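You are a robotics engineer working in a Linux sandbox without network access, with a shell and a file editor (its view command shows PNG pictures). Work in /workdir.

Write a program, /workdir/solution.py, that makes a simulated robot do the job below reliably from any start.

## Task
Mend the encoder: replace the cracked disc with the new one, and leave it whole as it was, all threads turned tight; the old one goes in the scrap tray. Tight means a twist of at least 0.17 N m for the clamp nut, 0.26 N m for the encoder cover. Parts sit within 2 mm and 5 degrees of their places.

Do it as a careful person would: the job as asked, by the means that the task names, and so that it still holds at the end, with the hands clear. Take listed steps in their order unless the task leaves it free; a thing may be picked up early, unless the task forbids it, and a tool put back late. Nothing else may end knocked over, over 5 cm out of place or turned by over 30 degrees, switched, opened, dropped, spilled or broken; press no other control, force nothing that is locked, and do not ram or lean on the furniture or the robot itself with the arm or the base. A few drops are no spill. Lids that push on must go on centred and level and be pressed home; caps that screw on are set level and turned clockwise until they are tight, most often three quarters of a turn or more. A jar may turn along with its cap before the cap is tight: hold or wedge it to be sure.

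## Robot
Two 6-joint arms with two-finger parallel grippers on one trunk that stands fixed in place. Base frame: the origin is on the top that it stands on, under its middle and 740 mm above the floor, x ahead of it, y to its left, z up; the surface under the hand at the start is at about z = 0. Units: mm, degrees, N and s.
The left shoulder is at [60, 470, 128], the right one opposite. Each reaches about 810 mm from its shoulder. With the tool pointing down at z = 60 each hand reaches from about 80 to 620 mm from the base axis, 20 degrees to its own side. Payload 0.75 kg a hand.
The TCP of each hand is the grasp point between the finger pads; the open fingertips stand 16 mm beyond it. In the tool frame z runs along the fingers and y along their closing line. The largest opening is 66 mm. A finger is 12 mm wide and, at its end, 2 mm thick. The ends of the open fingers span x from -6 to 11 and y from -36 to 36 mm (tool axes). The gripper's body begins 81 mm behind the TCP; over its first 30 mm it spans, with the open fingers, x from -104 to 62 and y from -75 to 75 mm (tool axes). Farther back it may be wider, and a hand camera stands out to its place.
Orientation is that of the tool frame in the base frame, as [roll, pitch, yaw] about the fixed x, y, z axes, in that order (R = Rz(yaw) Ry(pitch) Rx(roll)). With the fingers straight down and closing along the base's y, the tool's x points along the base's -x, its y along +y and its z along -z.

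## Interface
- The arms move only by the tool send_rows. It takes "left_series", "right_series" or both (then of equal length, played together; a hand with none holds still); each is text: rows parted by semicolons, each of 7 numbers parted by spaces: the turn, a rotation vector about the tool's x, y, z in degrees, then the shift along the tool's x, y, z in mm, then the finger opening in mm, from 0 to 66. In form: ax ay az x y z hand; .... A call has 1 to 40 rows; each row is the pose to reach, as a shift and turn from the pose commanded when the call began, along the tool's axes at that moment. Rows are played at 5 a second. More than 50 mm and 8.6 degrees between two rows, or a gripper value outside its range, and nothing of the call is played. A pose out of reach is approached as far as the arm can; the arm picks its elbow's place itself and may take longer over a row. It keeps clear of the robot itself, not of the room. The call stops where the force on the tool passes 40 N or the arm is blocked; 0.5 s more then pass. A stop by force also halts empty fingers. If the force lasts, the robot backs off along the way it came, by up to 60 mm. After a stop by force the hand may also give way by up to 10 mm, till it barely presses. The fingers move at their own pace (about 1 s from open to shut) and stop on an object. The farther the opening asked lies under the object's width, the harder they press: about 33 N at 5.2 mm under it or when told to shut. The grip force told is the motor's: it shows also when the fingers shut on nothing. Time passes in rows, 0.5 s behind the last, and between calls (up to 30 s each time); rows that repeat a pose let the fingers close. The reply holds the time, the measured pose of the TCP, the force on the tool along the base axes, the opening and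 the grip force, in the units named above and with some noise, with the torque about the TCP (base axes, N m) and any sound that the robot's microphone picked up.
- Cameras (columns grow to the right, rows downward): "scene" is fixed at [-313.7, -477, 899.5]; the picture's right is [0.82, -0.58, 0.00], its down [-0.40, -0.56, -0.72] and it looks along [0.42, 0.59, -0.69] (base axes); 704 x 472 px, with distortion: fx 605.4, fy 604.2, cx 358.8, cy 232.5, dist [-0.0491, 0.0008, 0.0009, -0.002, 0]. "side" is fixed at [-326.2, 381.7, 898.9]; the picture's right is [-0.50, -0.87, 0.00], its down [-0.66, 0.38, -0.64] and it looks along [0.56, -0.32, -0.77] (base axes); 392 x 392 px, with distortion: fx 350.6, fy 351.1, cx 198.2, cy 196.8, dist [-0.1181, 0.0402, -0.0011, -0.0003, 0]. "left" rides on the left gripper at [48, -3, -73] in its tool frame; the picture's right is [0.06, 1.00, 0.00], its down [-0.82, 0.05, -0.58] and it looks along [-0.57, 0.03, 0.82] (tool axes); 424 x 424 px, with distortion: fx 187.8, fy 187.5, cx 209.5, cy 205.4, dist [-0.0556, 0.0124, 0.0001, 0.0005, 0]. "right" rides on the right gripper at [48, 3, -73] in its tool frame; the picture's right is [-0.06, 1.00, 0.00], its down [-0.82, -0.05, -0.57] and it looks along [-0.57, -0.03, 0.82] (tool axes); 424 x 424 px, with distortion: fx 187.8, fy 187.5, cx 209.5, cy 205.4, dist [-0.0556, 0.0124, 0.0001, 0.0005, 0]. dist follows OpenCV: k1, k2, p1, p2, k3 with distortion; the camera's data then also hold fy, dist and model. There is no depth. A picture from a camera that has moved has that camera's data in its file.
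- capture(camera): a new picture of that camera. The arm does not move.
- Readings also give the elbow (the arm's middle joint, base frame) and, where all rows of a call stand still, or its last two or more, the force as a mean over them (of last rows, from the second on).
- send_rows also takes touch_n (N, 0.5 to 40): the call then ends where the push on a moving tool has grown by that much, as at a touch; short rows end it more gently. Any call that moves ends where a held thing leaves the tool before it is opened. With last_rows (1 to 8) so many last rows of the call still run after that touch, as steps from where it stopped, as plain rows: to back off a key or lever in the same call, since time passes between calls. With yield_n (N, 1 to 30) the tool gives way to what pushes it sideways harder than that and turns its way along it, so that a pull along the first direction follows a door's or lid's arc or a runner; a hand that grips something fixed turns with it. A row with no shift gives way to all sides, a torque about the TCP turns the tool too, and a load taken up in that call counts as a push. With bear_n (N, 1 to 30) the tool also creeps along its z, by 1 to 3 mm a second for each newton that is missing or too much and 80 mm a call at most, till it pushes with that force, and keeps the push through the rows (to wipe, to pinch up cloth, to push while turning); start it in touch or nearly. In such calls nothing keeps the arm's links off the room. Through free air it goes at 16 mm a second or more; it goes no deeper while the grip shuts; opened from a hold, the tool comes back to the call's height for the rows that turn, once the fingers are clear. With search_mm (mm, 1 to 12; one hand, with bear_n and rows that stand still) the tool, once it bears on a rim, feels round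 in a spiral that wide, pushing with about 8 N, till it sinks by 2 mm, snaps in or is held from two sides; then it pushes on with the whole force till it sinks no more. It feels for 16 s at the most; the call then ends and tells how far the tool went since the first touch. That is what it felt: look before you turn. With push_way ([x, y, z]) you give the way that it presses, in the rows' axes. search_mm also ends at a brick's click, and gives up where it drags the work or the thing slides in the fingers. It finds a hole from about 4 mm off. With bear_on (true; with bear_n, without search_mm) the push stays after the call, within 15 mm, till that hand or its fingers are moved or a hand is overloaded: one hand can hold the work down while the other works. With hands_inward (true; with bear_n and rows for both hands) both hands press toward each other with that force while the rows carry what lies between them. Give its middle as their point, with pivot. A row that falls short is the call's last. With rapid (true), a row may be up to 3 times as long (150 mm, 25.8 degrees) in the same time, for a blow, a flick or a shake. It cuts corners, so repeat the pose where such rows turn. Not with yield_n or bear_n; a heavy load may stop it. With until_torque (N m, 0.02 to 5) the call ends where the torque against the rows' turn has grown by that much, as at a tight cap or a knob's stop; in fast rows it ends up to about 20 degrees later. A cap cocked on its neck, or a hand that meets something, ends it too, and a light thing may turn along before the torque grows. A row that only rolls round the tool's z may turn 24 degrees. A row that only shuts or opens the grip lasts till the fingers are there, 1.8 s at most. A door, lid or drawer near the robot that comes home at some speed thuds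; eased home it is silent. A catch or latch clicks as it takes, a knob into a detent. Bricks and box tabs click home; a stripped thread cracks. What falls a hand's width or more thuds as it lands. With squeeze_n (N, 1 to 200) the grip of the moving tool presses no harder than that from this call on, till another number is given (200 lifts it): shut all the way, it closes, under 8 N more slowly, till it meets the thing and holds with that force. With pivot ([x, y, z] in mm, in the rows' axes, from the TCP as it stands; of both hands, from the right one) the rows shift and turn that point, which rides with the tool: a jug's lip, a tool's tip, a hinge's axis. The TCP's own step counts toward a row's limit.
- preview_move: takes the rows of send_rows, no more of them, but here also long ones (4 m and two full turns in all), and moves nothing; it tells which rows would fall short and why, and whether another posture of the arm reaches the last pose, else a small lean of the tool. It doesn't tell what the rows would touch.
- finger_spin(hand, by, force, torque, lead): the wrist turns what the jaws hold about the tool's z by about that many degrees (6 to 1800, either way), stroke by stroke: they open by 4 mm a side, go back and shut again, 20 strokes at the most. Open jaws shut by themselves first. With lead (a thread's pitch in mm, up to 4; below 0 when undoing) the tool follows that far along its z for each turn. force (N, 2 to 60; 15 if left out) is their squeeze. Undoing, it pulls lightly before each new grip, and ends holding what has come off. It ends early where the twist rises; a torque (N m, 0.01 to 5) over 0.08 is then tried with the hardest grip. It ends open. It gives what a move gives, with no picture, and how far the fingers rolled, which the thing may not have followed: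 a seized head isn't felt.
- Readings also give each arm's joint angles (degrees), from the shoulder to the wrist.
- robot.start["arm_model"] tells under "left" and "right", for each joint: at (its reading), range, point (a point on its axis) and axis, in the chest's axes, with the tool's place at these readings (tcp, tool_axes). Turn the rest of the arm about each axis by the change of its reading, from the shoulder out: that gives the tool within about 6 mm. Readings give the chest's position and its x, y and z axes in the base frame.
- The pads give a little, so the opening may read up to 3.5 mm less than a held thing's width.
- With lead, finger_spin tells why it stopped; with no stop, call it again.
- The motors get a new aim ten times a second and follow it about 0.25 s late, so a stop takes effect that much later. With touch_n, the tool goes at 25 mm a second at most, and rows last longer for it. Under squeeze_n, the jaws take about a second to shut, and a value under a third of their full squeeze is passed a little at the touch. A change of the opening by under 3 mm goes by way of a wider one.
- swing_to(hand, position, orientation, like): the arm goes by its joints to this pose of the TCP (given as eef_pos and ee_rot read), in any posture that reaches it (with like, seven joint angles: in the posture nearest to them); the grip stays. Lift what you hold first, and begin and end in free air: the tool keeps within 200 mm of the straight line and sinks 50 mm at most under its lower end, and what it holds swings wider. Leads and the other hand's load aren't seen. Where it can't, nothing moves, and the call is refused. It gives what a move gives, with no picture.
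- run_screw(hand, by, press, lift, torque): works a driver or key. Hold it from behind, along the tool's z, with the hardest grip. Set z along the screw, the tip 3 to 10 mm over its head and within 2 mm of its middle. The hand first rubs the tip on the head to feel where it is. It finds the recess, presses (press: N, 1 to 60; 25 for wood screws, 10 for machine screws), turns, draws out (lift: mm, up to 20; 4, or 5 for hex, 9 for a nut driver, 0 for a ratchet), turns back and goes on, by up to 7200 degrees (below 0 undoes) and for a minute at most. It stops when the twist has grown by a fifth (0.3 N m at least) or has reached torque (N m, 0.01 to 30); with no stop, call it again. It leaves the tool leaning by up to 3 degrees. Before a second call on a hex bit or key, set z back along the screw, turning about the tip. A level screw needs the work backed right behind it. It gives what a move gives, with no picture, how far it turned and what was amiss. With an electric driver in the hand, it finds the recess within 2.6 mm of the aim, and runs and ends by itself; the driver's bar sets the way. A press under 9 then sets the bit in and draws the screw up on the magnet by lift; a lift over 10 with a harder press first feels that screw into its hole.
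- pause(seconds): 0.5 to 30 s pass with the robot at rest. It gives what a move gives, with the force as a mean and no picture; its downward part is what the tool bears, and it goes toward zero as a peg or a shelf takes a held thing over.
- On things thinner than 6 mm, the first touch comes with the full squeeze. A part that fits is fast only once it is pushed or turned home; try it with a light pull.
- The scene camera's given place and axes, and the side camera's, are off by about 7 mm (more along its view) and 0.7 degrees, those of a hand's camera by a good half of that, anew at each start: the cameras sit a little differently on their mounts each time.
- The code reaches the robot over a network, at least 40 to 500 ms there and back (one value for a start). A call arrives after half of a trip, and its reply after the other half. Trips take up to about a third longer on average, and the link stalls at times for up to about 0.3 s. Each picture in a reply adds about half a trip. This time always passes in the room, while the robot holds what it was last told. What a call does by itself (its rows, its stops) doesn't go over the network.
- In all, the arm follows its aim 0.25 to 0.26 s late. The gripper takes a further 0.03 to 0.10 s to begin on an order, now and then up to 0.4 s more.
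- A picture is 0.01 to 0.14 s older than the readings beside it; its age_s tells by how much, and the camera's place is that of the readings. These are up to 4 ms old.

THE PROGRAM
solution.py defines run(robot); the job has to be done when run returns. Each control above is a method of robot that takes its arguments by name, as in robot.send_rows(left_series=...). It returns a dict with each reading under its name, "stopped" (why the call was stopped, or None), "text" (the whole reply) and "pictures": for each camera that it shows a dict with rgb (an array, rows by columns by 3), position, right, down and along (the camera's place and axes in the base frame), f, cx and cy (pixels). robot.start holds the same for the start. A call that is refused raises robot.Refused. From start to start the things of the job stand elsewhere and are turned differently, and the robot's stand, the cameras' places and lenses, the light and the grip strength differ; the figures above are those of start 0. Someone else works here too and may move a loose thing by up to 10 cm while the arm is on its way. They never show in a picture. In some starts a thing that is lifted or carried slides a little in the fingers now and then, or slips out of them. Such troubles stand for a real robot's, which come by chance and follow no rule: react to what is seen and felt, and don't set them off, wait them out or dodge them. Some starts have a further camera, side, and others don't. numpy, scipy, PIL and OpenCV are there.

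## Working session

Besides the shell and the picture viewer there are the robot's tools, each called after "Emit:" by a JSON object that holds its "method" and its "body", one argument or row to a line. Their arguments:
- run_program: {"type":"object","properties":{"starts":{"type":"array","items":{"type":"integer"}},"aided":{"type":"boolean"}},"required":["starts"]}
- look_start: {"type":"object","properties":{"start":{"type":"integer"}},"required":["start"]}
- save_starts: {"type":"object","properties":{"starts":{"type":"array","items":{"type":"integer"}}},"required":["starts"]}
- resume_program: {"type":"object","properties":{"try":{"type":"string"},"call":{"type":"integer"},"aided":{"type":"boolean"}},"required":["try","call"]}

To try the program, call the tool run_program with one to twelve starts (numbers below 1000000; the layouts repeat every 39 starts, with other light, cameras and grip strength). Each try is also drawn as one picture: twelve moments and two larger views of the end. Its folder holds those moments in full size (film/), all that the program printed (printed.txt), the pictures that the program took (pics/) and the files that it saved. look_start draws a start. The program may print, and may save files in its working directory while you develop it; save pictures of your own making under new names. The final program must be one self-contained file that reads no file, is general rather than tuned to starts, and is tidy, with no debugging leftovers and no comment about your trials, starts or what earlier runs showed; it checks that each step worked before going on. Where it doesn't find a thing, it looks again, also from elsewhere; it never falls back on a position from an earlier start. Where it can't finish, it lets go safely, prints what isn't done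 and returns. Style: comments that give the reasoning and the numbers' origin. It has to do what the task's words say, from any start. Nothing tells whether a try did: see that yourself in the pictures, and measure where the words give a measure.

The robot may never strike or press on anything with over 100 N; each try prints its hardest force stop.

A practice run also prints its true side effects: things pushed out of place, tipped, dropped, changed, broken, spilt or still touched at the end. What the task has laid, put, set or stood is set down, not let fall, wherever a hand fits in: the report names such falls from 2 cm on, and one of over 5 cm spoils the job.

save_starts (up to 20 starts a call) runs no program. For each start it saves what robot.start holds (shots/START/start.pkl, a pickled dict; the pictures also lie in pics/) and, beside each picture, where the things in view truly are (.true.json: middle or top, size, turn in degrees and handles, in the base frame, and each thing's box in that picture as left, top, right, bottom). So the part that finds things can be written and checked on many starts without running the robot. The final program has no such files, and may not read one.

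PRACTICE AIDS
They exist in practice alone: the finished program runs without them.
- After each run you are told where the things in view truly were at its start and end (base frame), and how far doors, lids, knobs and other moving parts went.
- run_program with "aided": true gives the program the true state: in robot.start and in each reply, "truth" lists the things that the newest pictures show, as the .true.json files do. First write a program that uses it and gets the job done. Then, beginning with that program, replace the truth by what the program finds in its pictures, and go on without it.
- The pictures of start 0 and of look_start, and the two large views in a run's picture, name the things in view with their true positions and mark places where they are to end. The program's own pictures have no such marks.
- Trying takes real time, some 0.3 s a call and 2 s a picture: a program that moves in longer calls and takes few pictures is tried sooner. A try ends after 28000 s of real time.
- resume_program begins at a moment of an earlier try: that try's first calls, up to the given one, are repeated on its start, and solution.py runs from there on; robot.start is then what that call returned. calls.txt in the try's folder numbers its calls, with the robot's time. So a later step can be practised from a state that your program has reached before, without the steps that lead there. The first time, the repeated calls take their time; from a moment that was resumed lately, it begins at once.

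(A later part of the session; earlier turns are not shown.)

View /tmp/a.png

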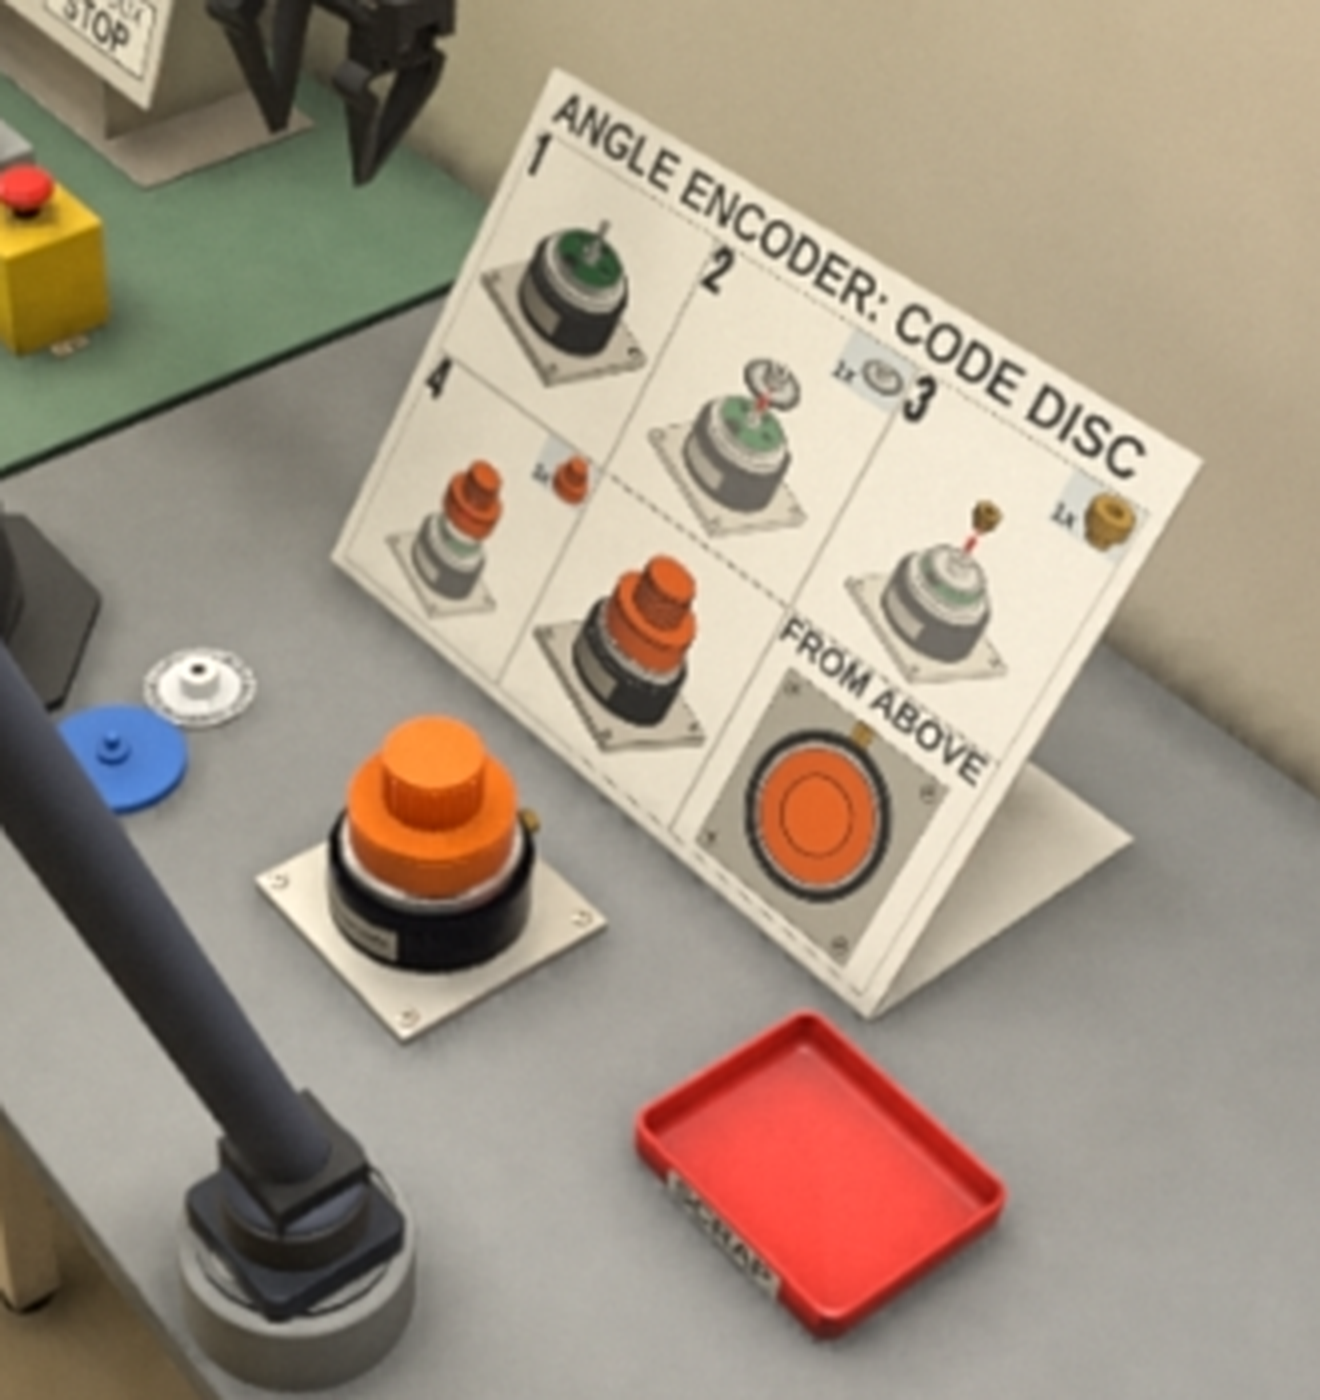

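View /tmp/b.png

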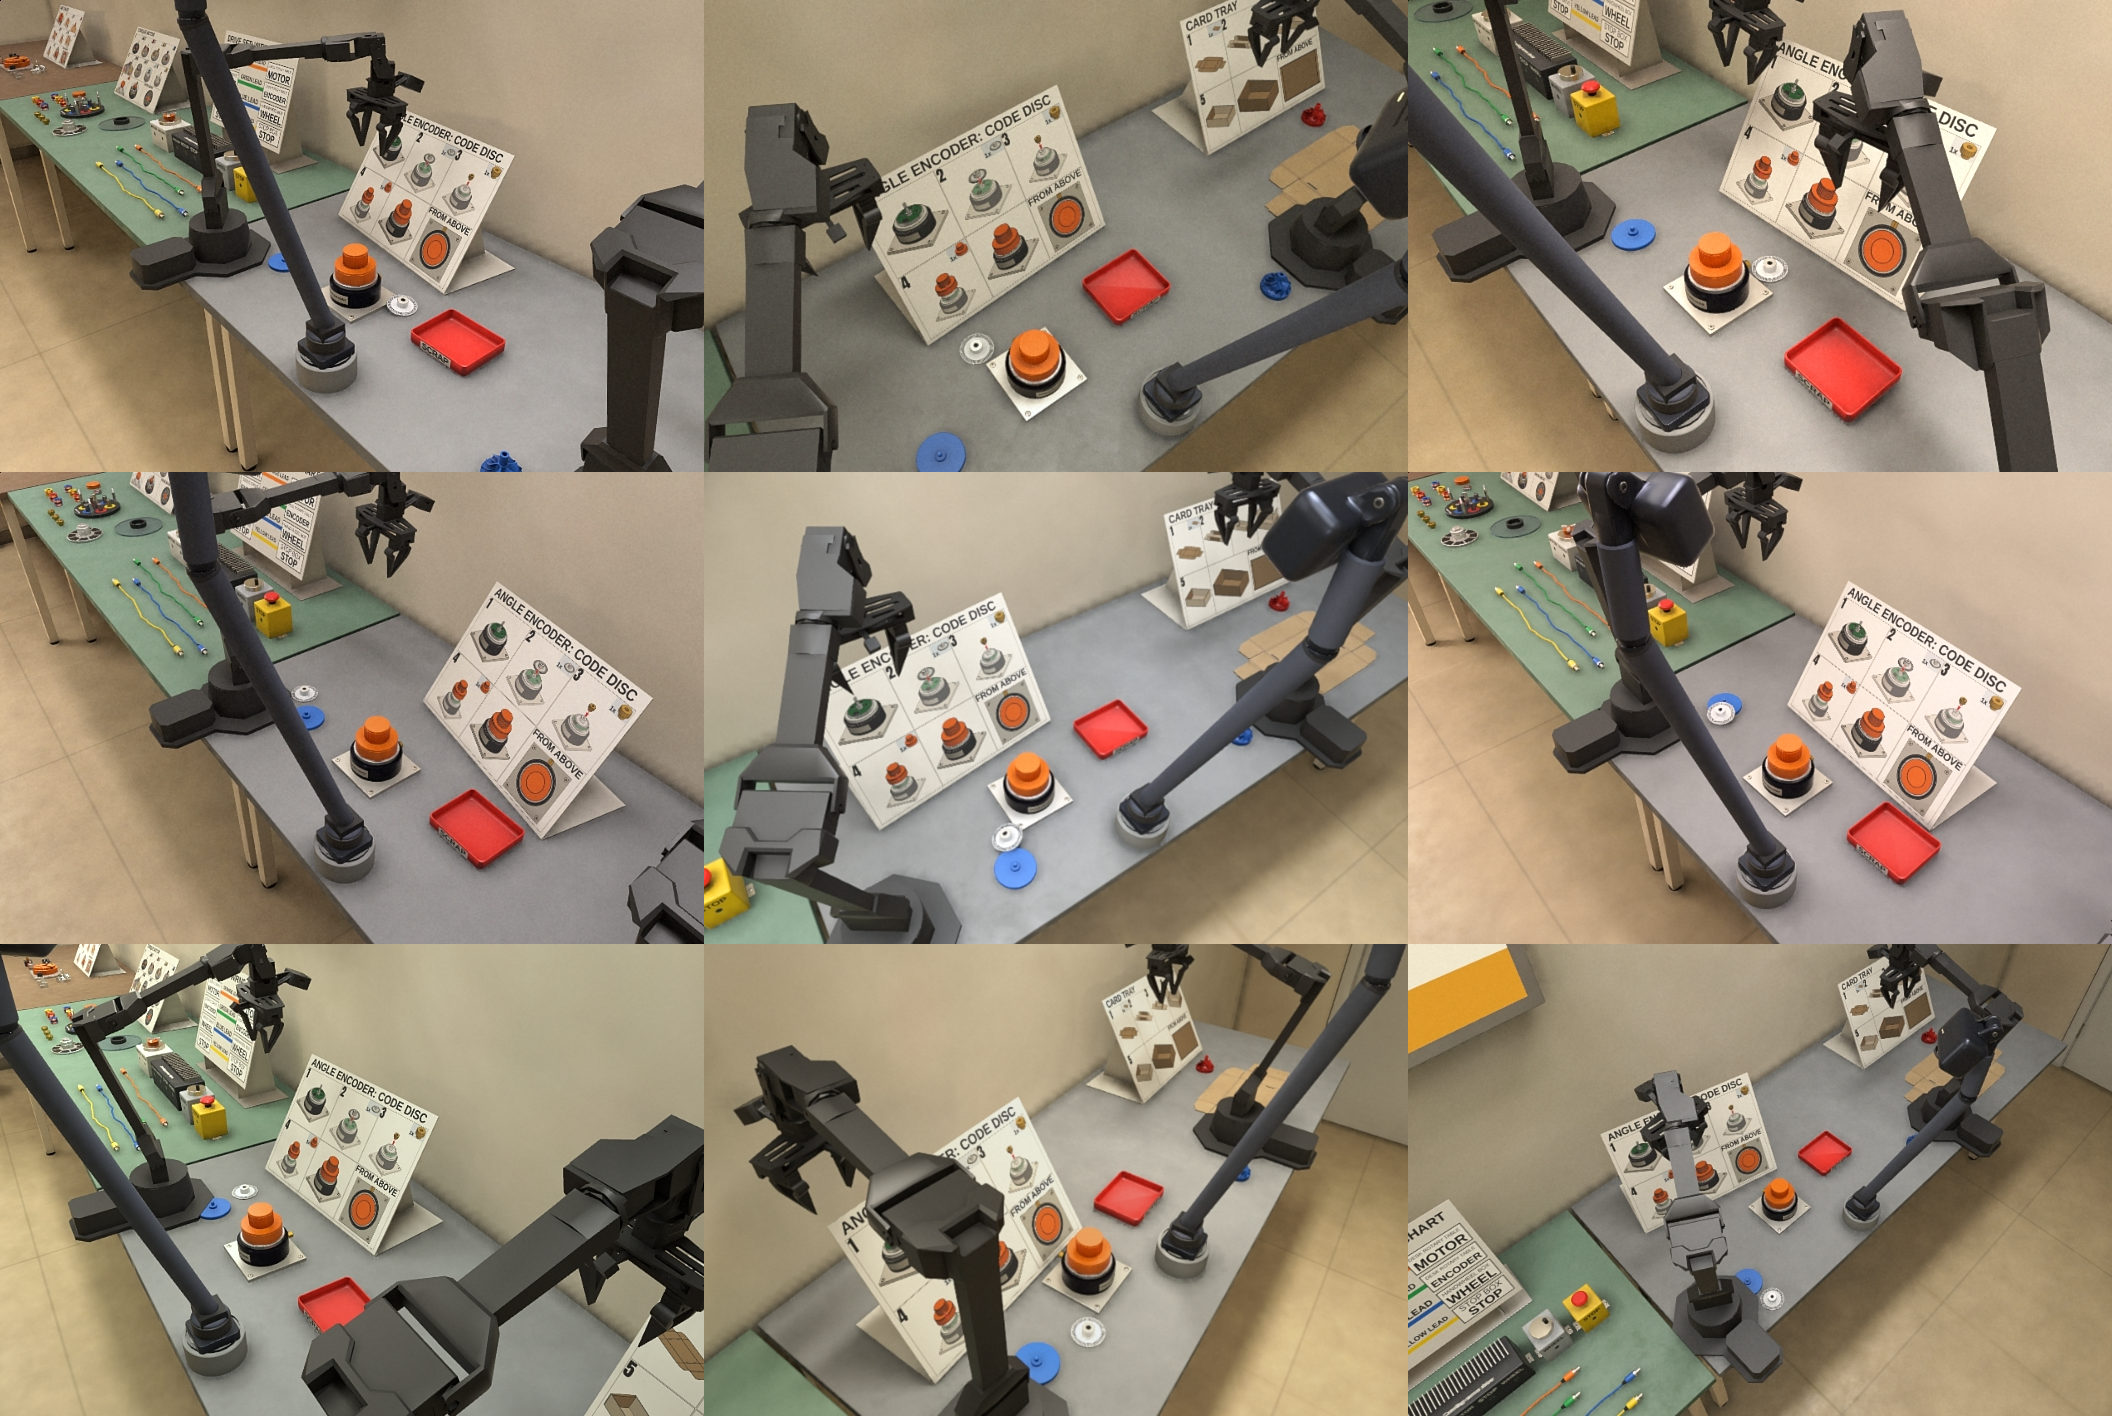

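```bash
cd /workdir; cat > /tmp/ov2.py <<'E'
import pickle,json,numpy as np,cv2
from PIL import Image,ImageDraw
def proj(p,X):
    R=np.array([p['right'],p['down'],p['along']]); v=R@(np.array(X,float)-p['position'])
    u,_=cv2.projectPoints(v[None],np.zeros(3),np.zeros(3),np.array([[p['f'],0,p['cx']],[0,p['fy'],p['cy']],[0,0,1]]),p['dist']); return u.ravel()
W=Image.new('RGB',(200*10,400*4))
for s in range(39):
    d=pickle.load(open(f'shots/{s}/start.pkl','rb'))
    t={x['name']:x for x in json.load(open(f'shots/{s}/pics/000_scene.true.json'))['things']}
    n=t['new disc']; print(s,n['centre'],n['size'],n['tilt'],n['foot_top_z'], t.get('disc carrier',{}).get('tilt'), 'box' in n, [c for c in ('side','left','right') if any(x['name']=='new disc' and 'box' in x for x in json.load(open(f'shots/{s}/pics/000_{c}.true.json'))['things'])], d['pictures']['side']['position'], d['pictures']['left']['f'])
    for k,c in enumerate(('scene','side')):
        p=d['pictures'][c]; u=proj(p,n['centre']); r=40 if c=='scene' else 26
        m=Image.fromarray(p['rgb']).crop((int(u[0]-r),int(u[1]-r),int(u[0]+r),int(u[1]+r))).resize((200,200),Image.LANCZOS)
        ImageDraw.Draw(m).text((2,2),f"{s} t{n['tilt']}",fill=(255,255,0))
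        W.paste(m,(s%10*200,s//10*400+200*k))
W.save('/tmp/a.png')
E
python3 /tmp/ov2.py
```

```text
0 [169.0, 338.0, 8.0] [60.0, 60.0, 16.0] 0 [0.0, 16.0] 0 True ['side', 'left'] [-326.2  381.7  898.9] 187.8
1 [222.0, 56.0, 13.0] [60.0, 60.0, 16.0] 9 [-1.0, 26.0] 0 True ['side', 'left'] [-70.9 484.8 960.7] 187.8
2 [273.0, 198.0, 8.0] [60.0, 60.0, 16.0] 0 [0.0, 16.0] 0 True ['side', 'left'] [-134.  -532.   926.2] 187.8
3 [271.0, 126.0, 8.0] [60.0, 60.0, 16.0] 0 [0.0, 16.0] 0 True ['side', 'left', 'right'] [-304.7  840.3  900. ] 187.8
4 [189.0, 416.0, 8.0] [60.0, 60.0, 16.0] 0 [0.0, 16.0] 0 True ['side'] [-196.5  820.7 1157.4] 187.8
5 [115.0, 226.0, 15.0] [60.0, 60.0, 16.0] 15 [-3.0, 34.0] 0 True ['side', 'left'] [-184.6 -610.6  889.7] 187.8
6 [190.0, 371.0, 17.0] [60.0, 60.0, 16.0] 12 [0.0, 33.0] 0 True ['side'] [-279.1  503.5  906. ] 187.8
7 [232.0, 418.0, 8.0] [60.0, 60.0, 16.0] 0 [0.0, 16.0] 0 True ['side', 'left'] [-803.7  981.  1220.2] 187.8
8 [59.0, 242.0, 8.0] [60.0, 60.0, 16.0] 0 [0.0, 16.0] 0 True ['side'] [-445.5 -590.2  786.4] 187.8
9 [-6.0, 344.0, 8.0] [60.0, 60.0, 16.0] 0 [0.0, 16.0] 0 True ['side'] [-540.5 -398.1  915.1] 187.8
10 [40.0, 339.0, 14.0] [60.0, 60.0, 16.0] 11 [-1.0, 28.0] 0 True ['side'] [-511.9  821.8 1049.8] 187.8
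11 [195.0, 267.0, 13.0] [60.0, 60.0, 16.0] 9 [-1.0, 27.0] 0 True ['side', 'left'] [-516.2  471.6  647.4] 187.8
12 [209.0, 324.0, 17.0] [60.0, 60.0, 16.0] 12 [1.0, 32.0] 0 True ['side', 'left'] [-552.8 -735.  1556. ] 187.8
13 [173.0, 290.0, 12.0] [60.0, 60.0, 16.0] 9 [-2.0, 27.0] 0 True ['side', 'left'] [-219.3 -741.3  737.7] 187.8
14 [208.0, 423.0, 12.0] [60.0, 60.0, 16.0] 9 [-2.0, 27.0] 0 True ['side', 'left'] [-630.9  897.9 1446.9] 187.8
15 [226.0, 253.0, 8.0] [60.0, 60.0, 16.0] 0 [0.0, 16.0] 0 True ['left'] [-1000.1 -1374.5  1528.2] 187.8
16 [136.0, 240.0, 8.0] [60.0, 60.0, 16.0] 0 [0.0, 16.0] 0 True ['side'] [-499.5 -577.8  687.8] 187.8
17 [52.0, 277.0, 8.0] [60.0, 60.0, 16.0] 0 [0.0, 16.0] None True ['side'] [-592.3  946.  1453.4] 187.8
18 [57.0, 274.0, 8.0] [60.0, 60.0, 16.0] 0 [0.0, 16.0] 0 True ['side'] [ -59.3 -591.8  934.3] 187.8
19 [137.0, 314.0, 12.0] [60.0, 60.0, 16.0] 9 [-2.0, 26.0] 0 True ['side', 'left'] [-363.9 -689.9  654.9] 187.8
20 [149.0, 53.0, 12.0] [60.0, 60.0, 16.0] 9 [0.0, 25.0] 0 True ['side', 'left'] [-859.   825.8 1176.6] 187.8
21 [239.0, 373.0, 8.0] [60.0, 60.0, 16.0] 0 [0.0, 16.0] 0 True ['side', 'left'] [-423.6 -865.6 1534.7] 187.8
22 [4.0, 218.0, 12.0] [60.0, 60.0, 16.0] 8 [0.0, 24.0] None True ['side'] [-1366.5  1213.6  1385.7] 187.8
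23 [217.0, 354.0, 8.0] [60.0, 60.0, 16.0] 0 [0.0, 16.0] 0 True ['side', 'left'] [-239.8 -735.  1200.5] 187.8
24 [54.0, 242.0, 8.0] [60.0, 60.0, 16.0] 0 [0.0, 16.0] 0 True ['side', 'left'] [-425.2  571.1 1228.6] 187.8
25 [211.0, 259.0, 8.0] [60.0, 60.0, 16.0] 0 [0.0, 16.0] 0 True ['side', 'left'] [  -3.4 -587.1  923.1] 187.8
26 [71.0, 300.0, 8.0] [60.0, 60.0, 16.0] 0 [0.0, 16.0] 0 True ['side'] [-408.5  572.5  807.5] 187.8
27 [178.0, 253.0, 8.0] [60.0, 60.0, 16.0] 0 [0.0, 16.0] 0 True ['side', 'left'] [-395.3 -605.1  788.8] 187.8
28 [145.0, 46.0, 8.0] [60.0, 60.0, 16.0] 0 [0.0, 16.0] 0 True ['side'] [-547.1  561.2 1134. ] 187.8
29 [11.0, 138.0, 8.0] [60.0, 60.0, 16.0] 0 [0.0, 16.0] None True ['side'] [ -714.1 -1036.   1357.4] 187.8
30 [133.0, 244.0, 8.0] [60.0, 60.0, 16.0] 0 [0.0, 16.0] 0 True ['side'] [ -694.7 -1242.2  1076.5] 187.8
31 [217.0, 50.0, 12.0] [60.0, 60.0, 16.0] 8 [-2.0, 26.0] 0 True ['side', 'left', 'right'] [-105.6 -404.6  748.7] 187.8
32 [117.0, 305.0, 8.0] [60.0, 60.0, 16.0] 0 [0.0, 16.0] 0 True ['side', 'left'] [-237.5 -549.3  918.9] 187.8
33 [157.0, 57.0, 13.0] [60.0, 60.0, 16.0] 9 [-2.0, 27.0] 0 True ['side', 'right'] [ -8.1 585.4 833. ] 187.8
34 [181.0, 391.0, 8.0] [60.0, 60.0, 16.0] 0 [0.0, 16.0] 0 True ['left'] [-1050.  -1585.4  1237.8] 187.8
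35 [260.0, 88.0, 13.0] [60.0, 60.0, 16.0] 9 [-2.0, 27.0] 0 True ['side', 'left'] [-183.1 -582.3  899.6] 187.8
36 [70.0, 215.0, 8.0] [60.0, 60.0, 16.0] 0 [0.0, 16.0] 0 True ['side'] [-486.3 -629.3  677.2] 187.8
37 [231.0, 348.0, 8.0] [60.0, 60.0, 16.0] 0 [0.0, 16.0] 0 True ['side', 'left'] [-807.1 -926.6 1274.7] 187.8
38 [206.0, 369.0, 13.0] [60.0, 60.0, 16.0] 9 [0.0, 25.0] 0 True ['side', 'left'] [-430.2 -460.9  827.8] 187.8
```

View /tmp/a.png

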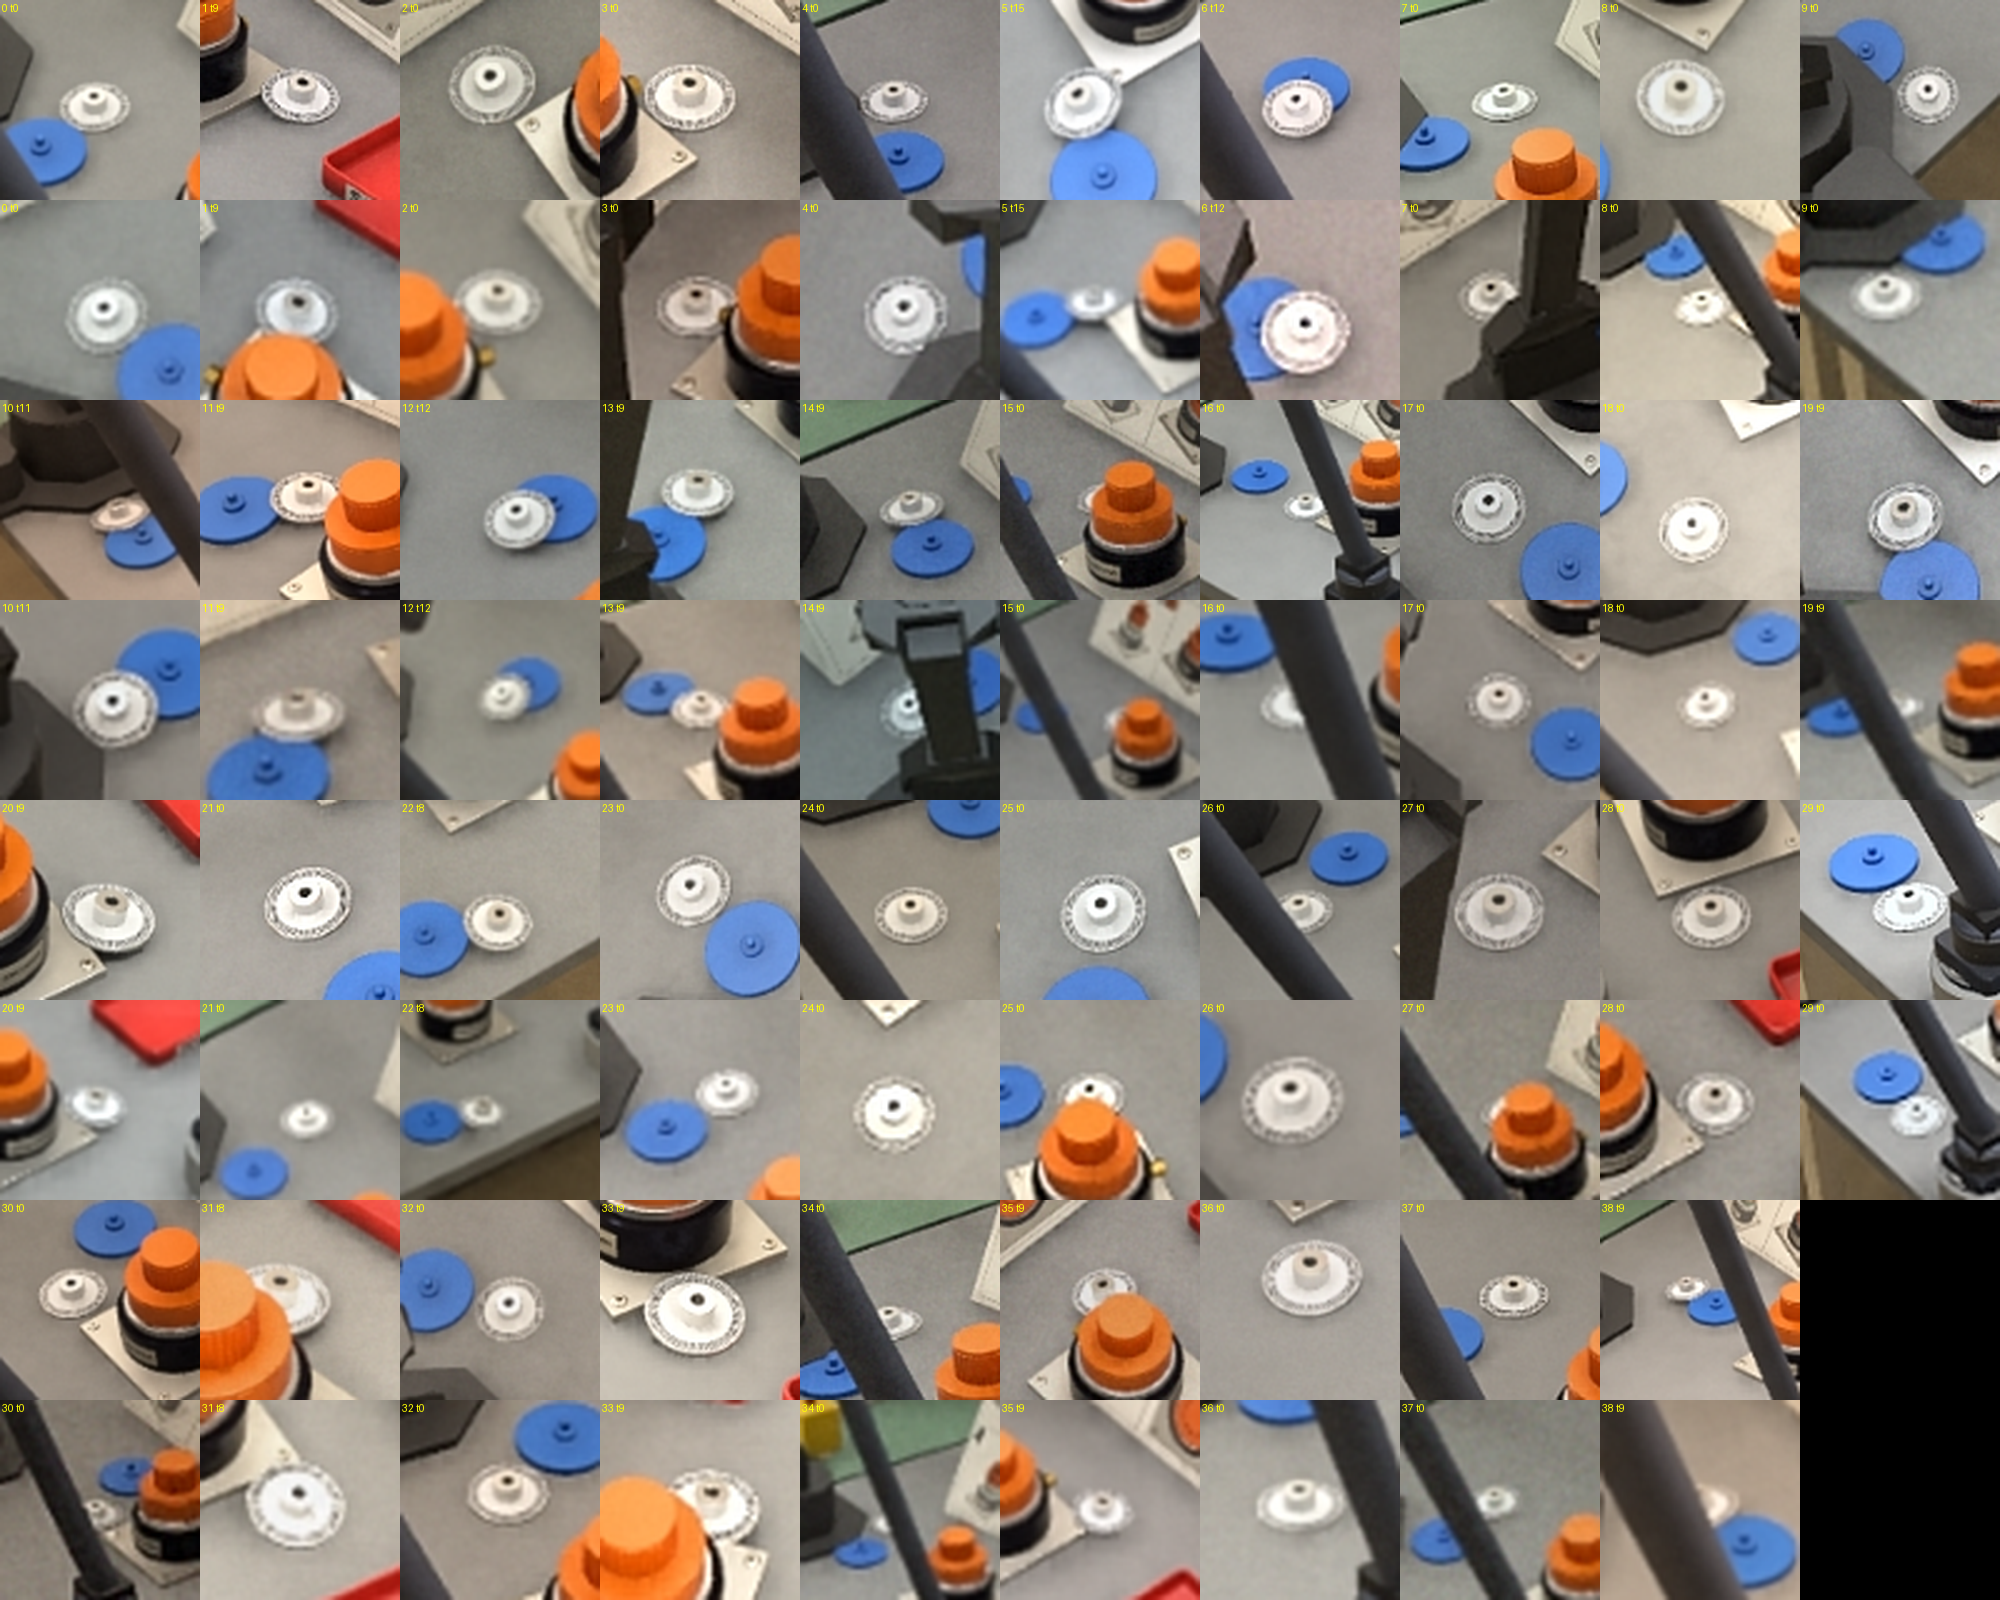

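```bash
cd /workdir; mkdir -p dev; cat > dev/base0.py <<'E'
import numpy as np, pickle, os, json
from scipy.spatial.transform import Rotation as Rot
np.set_printoptions(precision=2,suppress=True,linewidth=200)
def down(yaw): return Rot.from_euler('xyz',[180,0,yaw],degrees=True).as_matrix()
class Arm:
    def __init__(s,robot):
        s.robot=robot; s.r=robot.start; s.grip=66.; s.log=[]; s.truth={}
        s.take(robot.start,'start')
    def take(s,r,what):
        if 'left_eef_pos' in r:
            s.r=r
            s.p=np.array(r['left_eef_pos']); s.R=Rot.from_euler('xyz',r['left_ee_rot'],degrees=True).as_matrix()
        t=r.get('truth')
        if t:
            for x in (t['things'] if isinstance(t,dict) else t): s.truth[x['name']]=x
        s.log.append((what,r))
        extra=[l for l in r['text'].split('\n') if not l.startswith(('left_','right_','chest','time'))]
        print(what,'t',r.get('time'),r.get('left_eef_pos'),r.get('left_ee_rot'),'F',r.get('left_contact_force'),'M',r.get('left_moment'),'w',r.get('left_gripper_width'),r.get('left_gripper_force'),'q',r.get('left_joint angles'),r.get('stopped'),extra,list(r.get('pictures',{})))
        return r
    def rows(s,rows,what='rows',**kw):
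        txt=';'.join(' '.join(f'{v:.3f}' for v in r) for r in rows)
        return s.take(s.robot.send_rows(left_series=txt,**kw),what)
    def rel(s,d,rv=(0,0,0),grip=None,step=25,hold=0,what='rel',**kw):
        if grip is not None: s.grip=grip
        d=np.array(d,float); rv=np.array(rv,float)
        n=int(max(1,np.ceil(np.linalg.norm(d)/step),np.ceil(np.linalg.norm(rv)/8)))
        rows=[[*(rv*k/n),*(d*k/n),s.grip] for k in range(1,n+1)]
        rows+= [rows[-1]]*hold
        return s.rows(rows,what,**kw)
    def to(s,p,R=None,n=1,**kw):
        R=s.R if R is None else R
        for i in range(n):
            r=s.rel(s.R.T@(np.array(p,float)-s.p),Rot.from_matrix(s.R.T@R).as_rotvec(degrees=True),what=f'to{np.round(p,1)}',**kw)
        return r
    def cap(s,c='left'):
        return s.take(s.robot.capture(camera=c),'cap '+c)
    def save(s,name='log.pkl'):
        pickle.dump(s.log,open(name,'wb'))
E
cat > dev/e1.py <<'E'
def run(robot):
    print(os.getcwd(),os.listdir('.'))
    print(robot.start.get('truth'))
    a=Arm(robot)
    try:
        c=np.array(a.truth['encoder cover']['centre'])
        R=down(110)
        a.to([200,280,280],R,n=2); a.cap()
        a.to([c[0],c[1],220],R,n=3); a.cap()
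        a.to([c[0],c[1],170],R,n=3); a.cap()
        a.to([c[0],c[1],135],R,n=3); a.cap(); a.cap('scene'); a.cap('side')
        for yaw in (150,190,70,30,110):
            a.to([c[0],c[1],150],down(yaw),n=2); a.cap()
    finally:
        a.save()
E
cat dev/base0.py dev/e1.py > solution.py
```

```text
(no output)
```

Emit:
{"method": "run_program", "body": {
  "starts": [0],
  "aided": true
}}

```text
start 0: the program ran to its end; ended at 37 s after 32 calls; force stops 0; side effects: none; picture: runs/004_start0/film.png
truly, at the start (base frame, mm): new disc middle [169.0, 338.0, 8.0], turned -102.0 degrees; encoder cover middle [175.0, 140.0, 82.0], turned -90.0 degrees; encoder scrap top [215.0, -90.0, 4.0], turned -90.0 degrees; leaflet middle [388.0, 174.0, 133.0], turned -88.0 degrees; disc carrier middle [102.0, 316.0, 11.0], turned -82.0 degrees; card tray left back ear middle [234.0, -558.0, 2.0], turned to 0.0 degrees (shut 90.0, open 0.0); card tray left inner wall middle [145.0, -488.0, 2.0], turned to 0.0 degrees (shut 90.0, open 0.0); card tray left wall top middle [145.0, -520.0, 2.0], turned to 0.0 degrees (shut 90.0, open 0.0); leaflet middle [474.0, -680.0, 133.0], turned -90.0 degrees; card tray left outer wall middle [145.0, -552.0, 2.0], turned to 0.0 degrees (shut 90.0, open 0.0); card tray back wall middle [236.0, -680.0, 2.0], turned to 0.0 degrees (shut 90.0, open 0.0); card tray middle [145.0, -680.0, 2.0], turned -90.0 degrees; blue impeller middle [50.0, -320.0, 23.0], turned -79.0 degrees; red impeller middle [320.0, -770.0, 23.0], turned -90.0 degrees
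truly, at the end (base frame, mm): new disc middle [169.0, 338.0, 8.0], turned -102.0 degrees; encoder cover middle [175.0, 140.0, 82.0], turned -90.0 degrees; encoder scrap top [215.0, -90.0, 4.0], turned -90.0 degrees; leaflet middle [388.0, 174.0, 133.0], turned -88.0 degrees; disc carrier middle [102.0, 316.0, 11.0], turned -82.0 degrees; scrap tray middle [215.0, -90.0, 12.0], turned -90.0 degrees; card tray left back ear middle [234.0, -558.0, 2.0], turned to 0.0 degrees (shut 90.0, open 0.0); card tray left inner wall middle [145.0, -488.0, 2.0], turned to 0.0 degrees (shut 90.0, open 0.0); card tray left wall top middle [145.0, -520.0, 2.0], turned to 0.0 degrees (shut 90.0, open 0.0); leaflet middle [474.0, -680.0, 133.0], turned -90.0 degrees; card tray left outer wall middle [145.0, -552.0, 2.0], turned to 0.0 degrees (shut 90.0, open 0.0); card tray back wall middle [236.0, -680.0, 2.0], turned to 0.0 degrees (shut 90.0, open 0.0); card tray middle [145.0, -680.0, 2.0], turned -90.0 degrees; blue impeller middle [50.0, -320.0, 23.0], turned -79.0 degrees; red impeller middle [320.0, -770.0, 23.0], turned -90.0 degrees
truly, parts that move: card tray left back ear turns from 90 (shut) to 0 (open) degrees: 0 at the start, 0 to 0 on the way, 0 at the end; card tray left inner wall turns from 90 (shut) to 0 (open) degrees: 0 at the start, 0 to 0 on the way, 0 at the end; card tray left wall top turns from 90 (shut) to 0 (open) degrees: 0 at the start, 0 to 0 on the way, 0 at the end; card tray left outer wall turns from 90 (shut) to 0 (open) degrees: 0 at the start, 0 to 0 on the way, 0 at the end; card tray back wall turns from 90 (shut) to 0 (open) degrees: 0 at the start, 0 to 0 on the way, 0 at the end
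2.3] M [-0.02, -0.03, -0.08] w 66.0 0.2 q [70.7, 0.2, 0.0, 104.9, -0.1, 75.0, 40.9] None ["left joints allow a turn about the tool's z of: [210.0, -130.0]"] []
cap left t None None None F None M None w None None q None None ['taken'] ['left']
to[175. 140. 150.] t 22.0 [175.4, 138.8, 151.2] [-179.7, -0.1, -170.2] F [0.0, -0.8, -0.8] M [0.07, -0.02, -0.08] w 66.0 0.1 q [70.7, 0.0, 0.0, 104.9, 0.2, 74.8, 80.4] None ["left joints allow a turn about the tool's z of: [250.0, -90.0]"] []
to[175. 140. 150.] t 23.0 [175.4, 138.7, 151.4] [-179.6, -0.1, -169.7] F [1.3, -2.6, -0.8] M [0.03, 0.02, -0.05] w 66.0 0.1 q [70.7, 0.0, 0.0, 104.9, 0.2, 74.8, 80.9] None ["left joints allow a turn about the tool's z of: [250.0, -90.0]"] []
cap left t None None None F None M None w None None q None None ['taken'] ['left']
to[175. 140. 150.] t 27.5 [175.5, 139.7, 152.1] [179.9, 0.2, 70.6] F [1.0, -4.4, 1.0] M [0.06, 0.07, 0.05] w 66.0 0.1 q [70.7, -0.1, 0.0, 104.9, 0.0, 75.1, -38.7] None ["left joints allow a turn about the tool's z of: [130.0, -210.0]"] []
to[175. 140. 150.] t 28.5 [175.8, 140.8, 151.9] [179.8, -0.1, 70.0] F [1.2, -0.6, 0.9] M [0.04, 0.03, 0.03] w 66.0 0.0 q [70.7, -0.1, 0.0, 104.9, -0.2, 75.3, -39.2] None ["left joints allow a turn about the tool's z of: [130.0, -210.0]"] []
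cap left t None None None F None M None w None None q None None ['taken'] ['left']
to[175. 140. 150.] t 30.9 [175.3, 139.9, 151.8] [179.8, 0.1, 30.2] F [1.0, -0.9, 0.8] M [0.03, 0.03, 0.1] w 66.0 0.1 q [70.8, -0.1, 0.0, 104.9, 0.0, 75.0, -79.1] None ["left joints allow a turn about the tool's z of: [90.0, -250.0]"] []
to[175. 140. 150.] t 31.9 [175.3, 139.7, 150.6] [179.7, 0.0, 29.7] F [0.8, -0.7, 2.1] M [0.05, 0.01, 0.05] w 66.0 0.0 q [70.8, -0.1, 0.0, 105.1, -0.1, 74.7, -79.6] None ["left joints allow a turn about the tool's z of: [90.0, -250.0]"] []
cap left t None None None F None M None w None None q None None ['taken'] ['left']
to[175. 140. 150.] t 35.4 [174.8, 140.8, 149.9] [179.9, 0.1, 109.1] F [0.4, 1.2, 0.8] M [-0.08, -0.05, -0.05] w 66.0 0.2 q [70.9, -0.1, 0.0, 105.3, -0.1, 74.8, 0.0] None ["left joints allow a turn about the tool's z of: [170.0, -170.0]"] []
to[175. 140. 150.] t 36.4 [174.7, 140.8, 149.6] [179.9, 0.1, 110.2] F [-1.2, 1.7, -0.4] M [-0.05, -0.08, -0.08] w 66.0 0.0 q [70.9, -0.1, 0.0, 105.3, -0.1, 74.8, 1.1] None ["left joints allow a turn about the tool's z of: [170.0, -170.0]"] []
cap left t None None None F None M None w None None q None None ['taken'] ['left']
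```

```bash
cd /workdir; ls . runs/004_start0 runs/004_start0/*/; cut -c1-330 runs/004_start0/printed.txt | head -30; head -c 1500 runs/004_start0/calls.txt
```

```text
.:
dev
pics
runs
shots
solution.py
start0

runs/004_start0:
calls.txt
film
film.png
log.pkl
pics
printed.txt
solution.py

runs/004_start0/film/:
00_0s.png
01_6s.png
02_6s.png
03_12s.png
04_16s.png
05_16s.png
06_22s.png
07_22s.png
08_27s.png
09_35s.png
10_35s.png
11_37s.png

runs/004_start0/pics/:
000_left.json
000_left.png
000_right.json
000_right.png
000_scene.json
000_scene.png
000_side.json
000_side.png
003_left.json
003_left.png
008_left.json
008_left.png
013_left.json
013_left.png
017_left.json
017_left.png
018_scene.json
018_scene.png
019_side.json
019_side.png
022_left.json
022_left.png
026_left.json
026_left.png
030_left.json
030_left.png
033_left.json
033_left.png
037_left.json
037_left.png
/workdir/runs/004_start0 ['.link', 'solution.py', 'printed.txt', 'pics']
[{'name': 'new disc', 'centre': [169.0, 338.0, 8.0], 'size': [60.0, 60.0, 16.0], 'yaw': -102.0, 'tilt': 0, 'foot_top_z': [0.0, 16.0]}, {'name': 'encoder cover', 'centre': [175.0, 140.0, 82.0], 'size': [79.0, 79.0, 56.0], 'yaw': -90.0, 'tilt': 0, 'foot_top_z': [54.0, 110.0]}, {'name': 'encoder scrap', 'top': [215.0, -90.0, 4.0], 
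start t 0.0 [289.4, 386.3, 280.7] [179.7, -0.9, 180.0] F [1.3, 1.0, 0.5] M [0.02, 0.01, 0.0] w 66.0 0.0 q [20.0, -20.3, 0.0, 100.6, 0.0, 100.6, 19.9] None [] ['scene', 'right', 'left', 'side']
to[200 280 280] t 2.5 [201.3, 282.2, 279.0] [179.6, -0.3, 110.7] F [-1.8, 1.8, -2.2] M [0.05, 0.08, 0.05] w 66.0 0.0 q [53.4, -22.5, 0.0, 102.8, -0.5, 100.0, -16.0] None ["left joints allow a turn about the tool's z of: [150.0, -190.0]"] []
to[200 280 280] t 3.5 [200.4, 279.9, 278.6] [179.7, -0.3, 109.7] F [-2.2, 2.2, -2.6] M [0.04, -0.02, 0.01] w 66.0 0.0 q [53.9, -22.3, 0.0, 102.6, -0.4, 99.9, -16.5] None ["left joints allow a turn about the tool's z of: [150.0, -190.0]"] []
cap left t None None None F None M None w None None q None None ['taken'] ['left']
to[175. 140. 220.] t 6.2 [174.8, 140.3, 221.8] [-180.0, -0.3, 109.5] F [-0.4, 4.5, -3.2] M [0.04, 0.02, -0.06] w 66.0 0.1 q [70.8, -1.7, 0.0, 93.3, 0.0, 88.8, 0.3] None ["left joints allow a turn about the tool's z of: [170.0, -170.0]"] []
to[175. 140. 220.] t 7.2 [175.8, 137.3, 221.4] [-180.0, 0.4, 110.0] F [-0.5, 0.4, 1.0] M [0.03, 0.02, -0.03] w 66.0 0.0 q [70.8, -1.6, 0.0, 93.2, 0.0, 88.0, 0.8] None ["left joints allow a turn about the tool's z of: [170.0, -170.0]"] []
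to[175. 140. 220.] t 8.2 [175.4, 138.2, 219.1] [-180.0, 0.1, 110.1] F [2.1, -1.8, 2.3] M [0.08, -0.03, -0.03] w 66.0 0.0 q [70.9, -1.6, 0.0, 93.6, -0.1, 87.9, 0.9] None ["left joints allow a turn about the tool's z of: [170.0, -170.0]"] []
cap left t None None None F None M None w None None q None None ['taken'] ['left']
to[175. 140. 170.] t 9.8 [173.6, 141.7, 173.3] [-180.0, 0.5, 110.1] F [0.8, -1.9, 2.1] M [0.03, -0.03, -0.06] w 66.0 0.0 q [71.0, -1.6, 0.0, 102.5, 0.0, 78.7, 1.0] None ["left joints allow a turn about the tool's z of: [170.0, -170.0]"] []
to[175. 140. 170.] t 10.8 [173.5, 141.4, 167.3] [179.9, -0.5, 110.1] F [-1.5, 2.5, -1.1] M [-0.02, -0.01, -0.03] w 66.0 0.0 q [71.0, -0.7, 0.0, 102.6, 0.0, 78.7, 1.0] None ["left joints allow a turn about the tool's z of: [170.0, -170.0]"] []
to[175. 140. 170.] t 11.8 [173.1, 141.3, 167.3] [-179.9, -0.5, 109.9] F [-1.0, 3.6, -1.8] M [-0.03, -0.09, 0.05] w 66.0 0.1 q [71.0, -0.7, 0.0, 102.6, 0.1, 78.7, 0.8] None ["left joints allow a turn about the tool's z of: [170.0, -170.0]"] []
cap left t None None None F None M None w None None q None None ['taken'] ['left']
to[175. 140. 135.] t 13.5 [174.9, 136.5, 141.6] [-179.9, 0.9, 109.8] F [0.8, -0.2, 2.0] M [0.06, 0.05, 0.05] w 66.0 0.0 q [71.0, 0.5, 0.0, 106.2, 0.1, 72.4, 0.7] None ["left joints allow a turn about the tool's z of: [170.0, -170.0]"] []
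to[175. 140. 135.] t 14.5 [173.9, 139.1, 134.8] [-179.9, 0.4, 109.8] F [0.0, -1.6, 2.2] M [-0.02, 0.01, -0.03] w 66.0 0.0 q [71.0, 0.7, 0.0, 107.2, 0.1, 71.7, 0.7] None ["left joints allow a turn about the tool's z of: [170.0, -170.0]"] []
to[175. 140. 135.] t 15.4 [174.8, 140.8, 132.8] [-179.9, -0.4, 110.0] F [-1.4, 2.5, 0.3] M [-0.05, 0.0, -0.03] w 66.0 0.1 q [70.8, 1.1, 0.0, 107.2, 0.1, 72.2, 0.7] None ["left joints allow a turn about the tool's z of: [170.0, -170.0]"] []
cap left t None None None F None M None w None None q None None ['taken'] ['left']
cap scene t None None None F None M None w None None q None None ['taken'] ['scene']
cap side t None None None F None M None w None None q None None ['taken'] ['side']
to[175. 140. 150.] t 18.8 [175.7, 142.8, 140.8] [178.7, -1.0, 149.9] F [0.1, 0.1, -1.9] M [0.04, 0.06, -0.05] w 66.0 0.0 q [70.7, 1.2, 0.0, 105.5, -0.3, 75.0, 40.7] None ["left joints allow a turn about the tool's z of: [210.0, -130.0]"] []
to[175. 140. 150.] t 19.8 [176.1, 139.8, 149.9] [179.9, 0.1, 150.2] F [1.1, -0.6, -2.3] M [-0.02, -0.03, -0.08] w 66.0 0.2 q [70.7, 0.2, 0.0, 104.9, -0.1, 75.0, 40.9] None ["left joints allow a turn about the tool's z of: [210.0, -130.0]"] []
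cap left t None None None F None M None w None None q None None ['taken'] ['left']
to[175. 140. 150.] t 22.0 [175.4, 138.8, 151.2] [-179.7, -0.1, -170.2] F [0.0, -0.8, -0.8] M [0.07, -0.02, -0.08] w 66.0 0.1 q [70.7, 0.0, 0.0, 104.9, 0.2, 74.8, 80.4] None ["left joints allow a turn about the tool's z of: [250.0, -90.0]"] []
to[175. 140. 150.] t 23.0 [175.4, 138.7, 151.4] [-179.6, -0.1, -169.7] F [1.3, -2.6, -0.8] M [0.03, 0.02, -0.05] w 66.0 0.1 q [70.7, 0.0, 0.0, 104.9, 0.2, 74.8, 80.9] None ["left joints allow a turn about the tool's z of: [250.0, -90.0]"] []
cap left t None None None F None M None w None None q None None ['taken'] ['left']
to[175. 140. 150.] t 27.5 [175.5, 139.7, 152.1] [179.9, 0.2, 70.6] F [1.0, -4.4, 1.0] M [0.06, 0.07, 0.05] w 66.0 0.1 q [70.7, -0.1, 0.0, 104.9, 0.0, 75.1, -38.7] None ["left joints allow a turn about the tool's z of: [130.0, -210.0]"] []
to[175. 140. 150.] t 28.5 [175.8, 140.8, 151.9] [179.8, -0.1, 70.0] F [1.2, -0.6, 0.9] M [0.04, 0.03, 0.03] w 66.0 0.0 q [70.7, -0.1, 0.0, 104.9, -0.2, 75.3, -39.2] None ["left joints allow a turn about the tool's z of: [130.0, -210.0]"] []
cap left t None None None F None M None w None None q None None ['taken'] ['left']
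to[175. 140. 150.] t 30.9 [175.3, 139.9, 151.8] [179.8, 0.1, 30.2] F [1.0, -0.9, 0.8] M [0.03, 0.03, 0.1] w 66.0 0.1 q [70.8, -0.1, 0.0, 104.9, 0.0, 75.0, -79.1] None ["left joints allow a turn about the tool's z of: [90.0, -250.0]"] []
1 2.5 s send_rows
2 3.5 s send_rows
3 3.8 s capture
4 6.2 s send_rows
5 7.2 s send_rows
6 8.2 s send_rows
7 8.5 s capture
8 9.8 s send_rows
9 10.8 s send_rows
10 11.8 s send_rows
11 12.1 s capture
12 13.5 s send_rows
13 14.5 s send_rows
14 15.4 s send_rows
15 15.7 s capture
16 16.2 s capture
17 16.6 s capture
18 18.8 s send_rows
19 19.8 s send_rows
20 20.1 s capture
21 22.0 s send_rows
22 23.0 s send_rows
23 23.3 s capture
24 27.5 s send_rows
25 28.5 s send_rows
26 28.8 s capture
27 30.9 s send_rows
28 31.9 s send_rows
29 32.2 s capture
30 35.4 s send_rows
31 36.4 s send_rows
32 36.7 s capture
```

```bash
cd /workdir; cat > dev/mont.py <<'E'
import sys,glob,os
from PIL import Image,ImageDraw
# usage: mont.py out cols scale files...
out,cols,sc=sys.argv[1],int(sys.argv[2]),float(sys.argv[3]); fs=sys.argv[4:]
ims=[Image.open(f).convert('RGB') for f in fs]
w=int(max(i.width for i in ims)*sc); h=int(max(i.height for i in ims)*sc)
W=Image.new('RGB',(w*cols,h*((len(ims)+cols-1)//cols)))
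for k,(f,m) in enumerate(zip(fs,ims)):
    m=m.resize((int(m.width*sc),int(m.height*sc)),Image.LANCZOS); ImageDraw.Draw(m).text((3,3),os.path.basename(f),fill=(255,255,0))
    W.paste(m,(k%cols*w,k//cols*h))
W.save(out)
E
python3 dev/mont.py /tmp/a.png 3 1.4 $(ls runs/004_start0/pics/*_left.png | tail -9)
```

```text
(no output)
```

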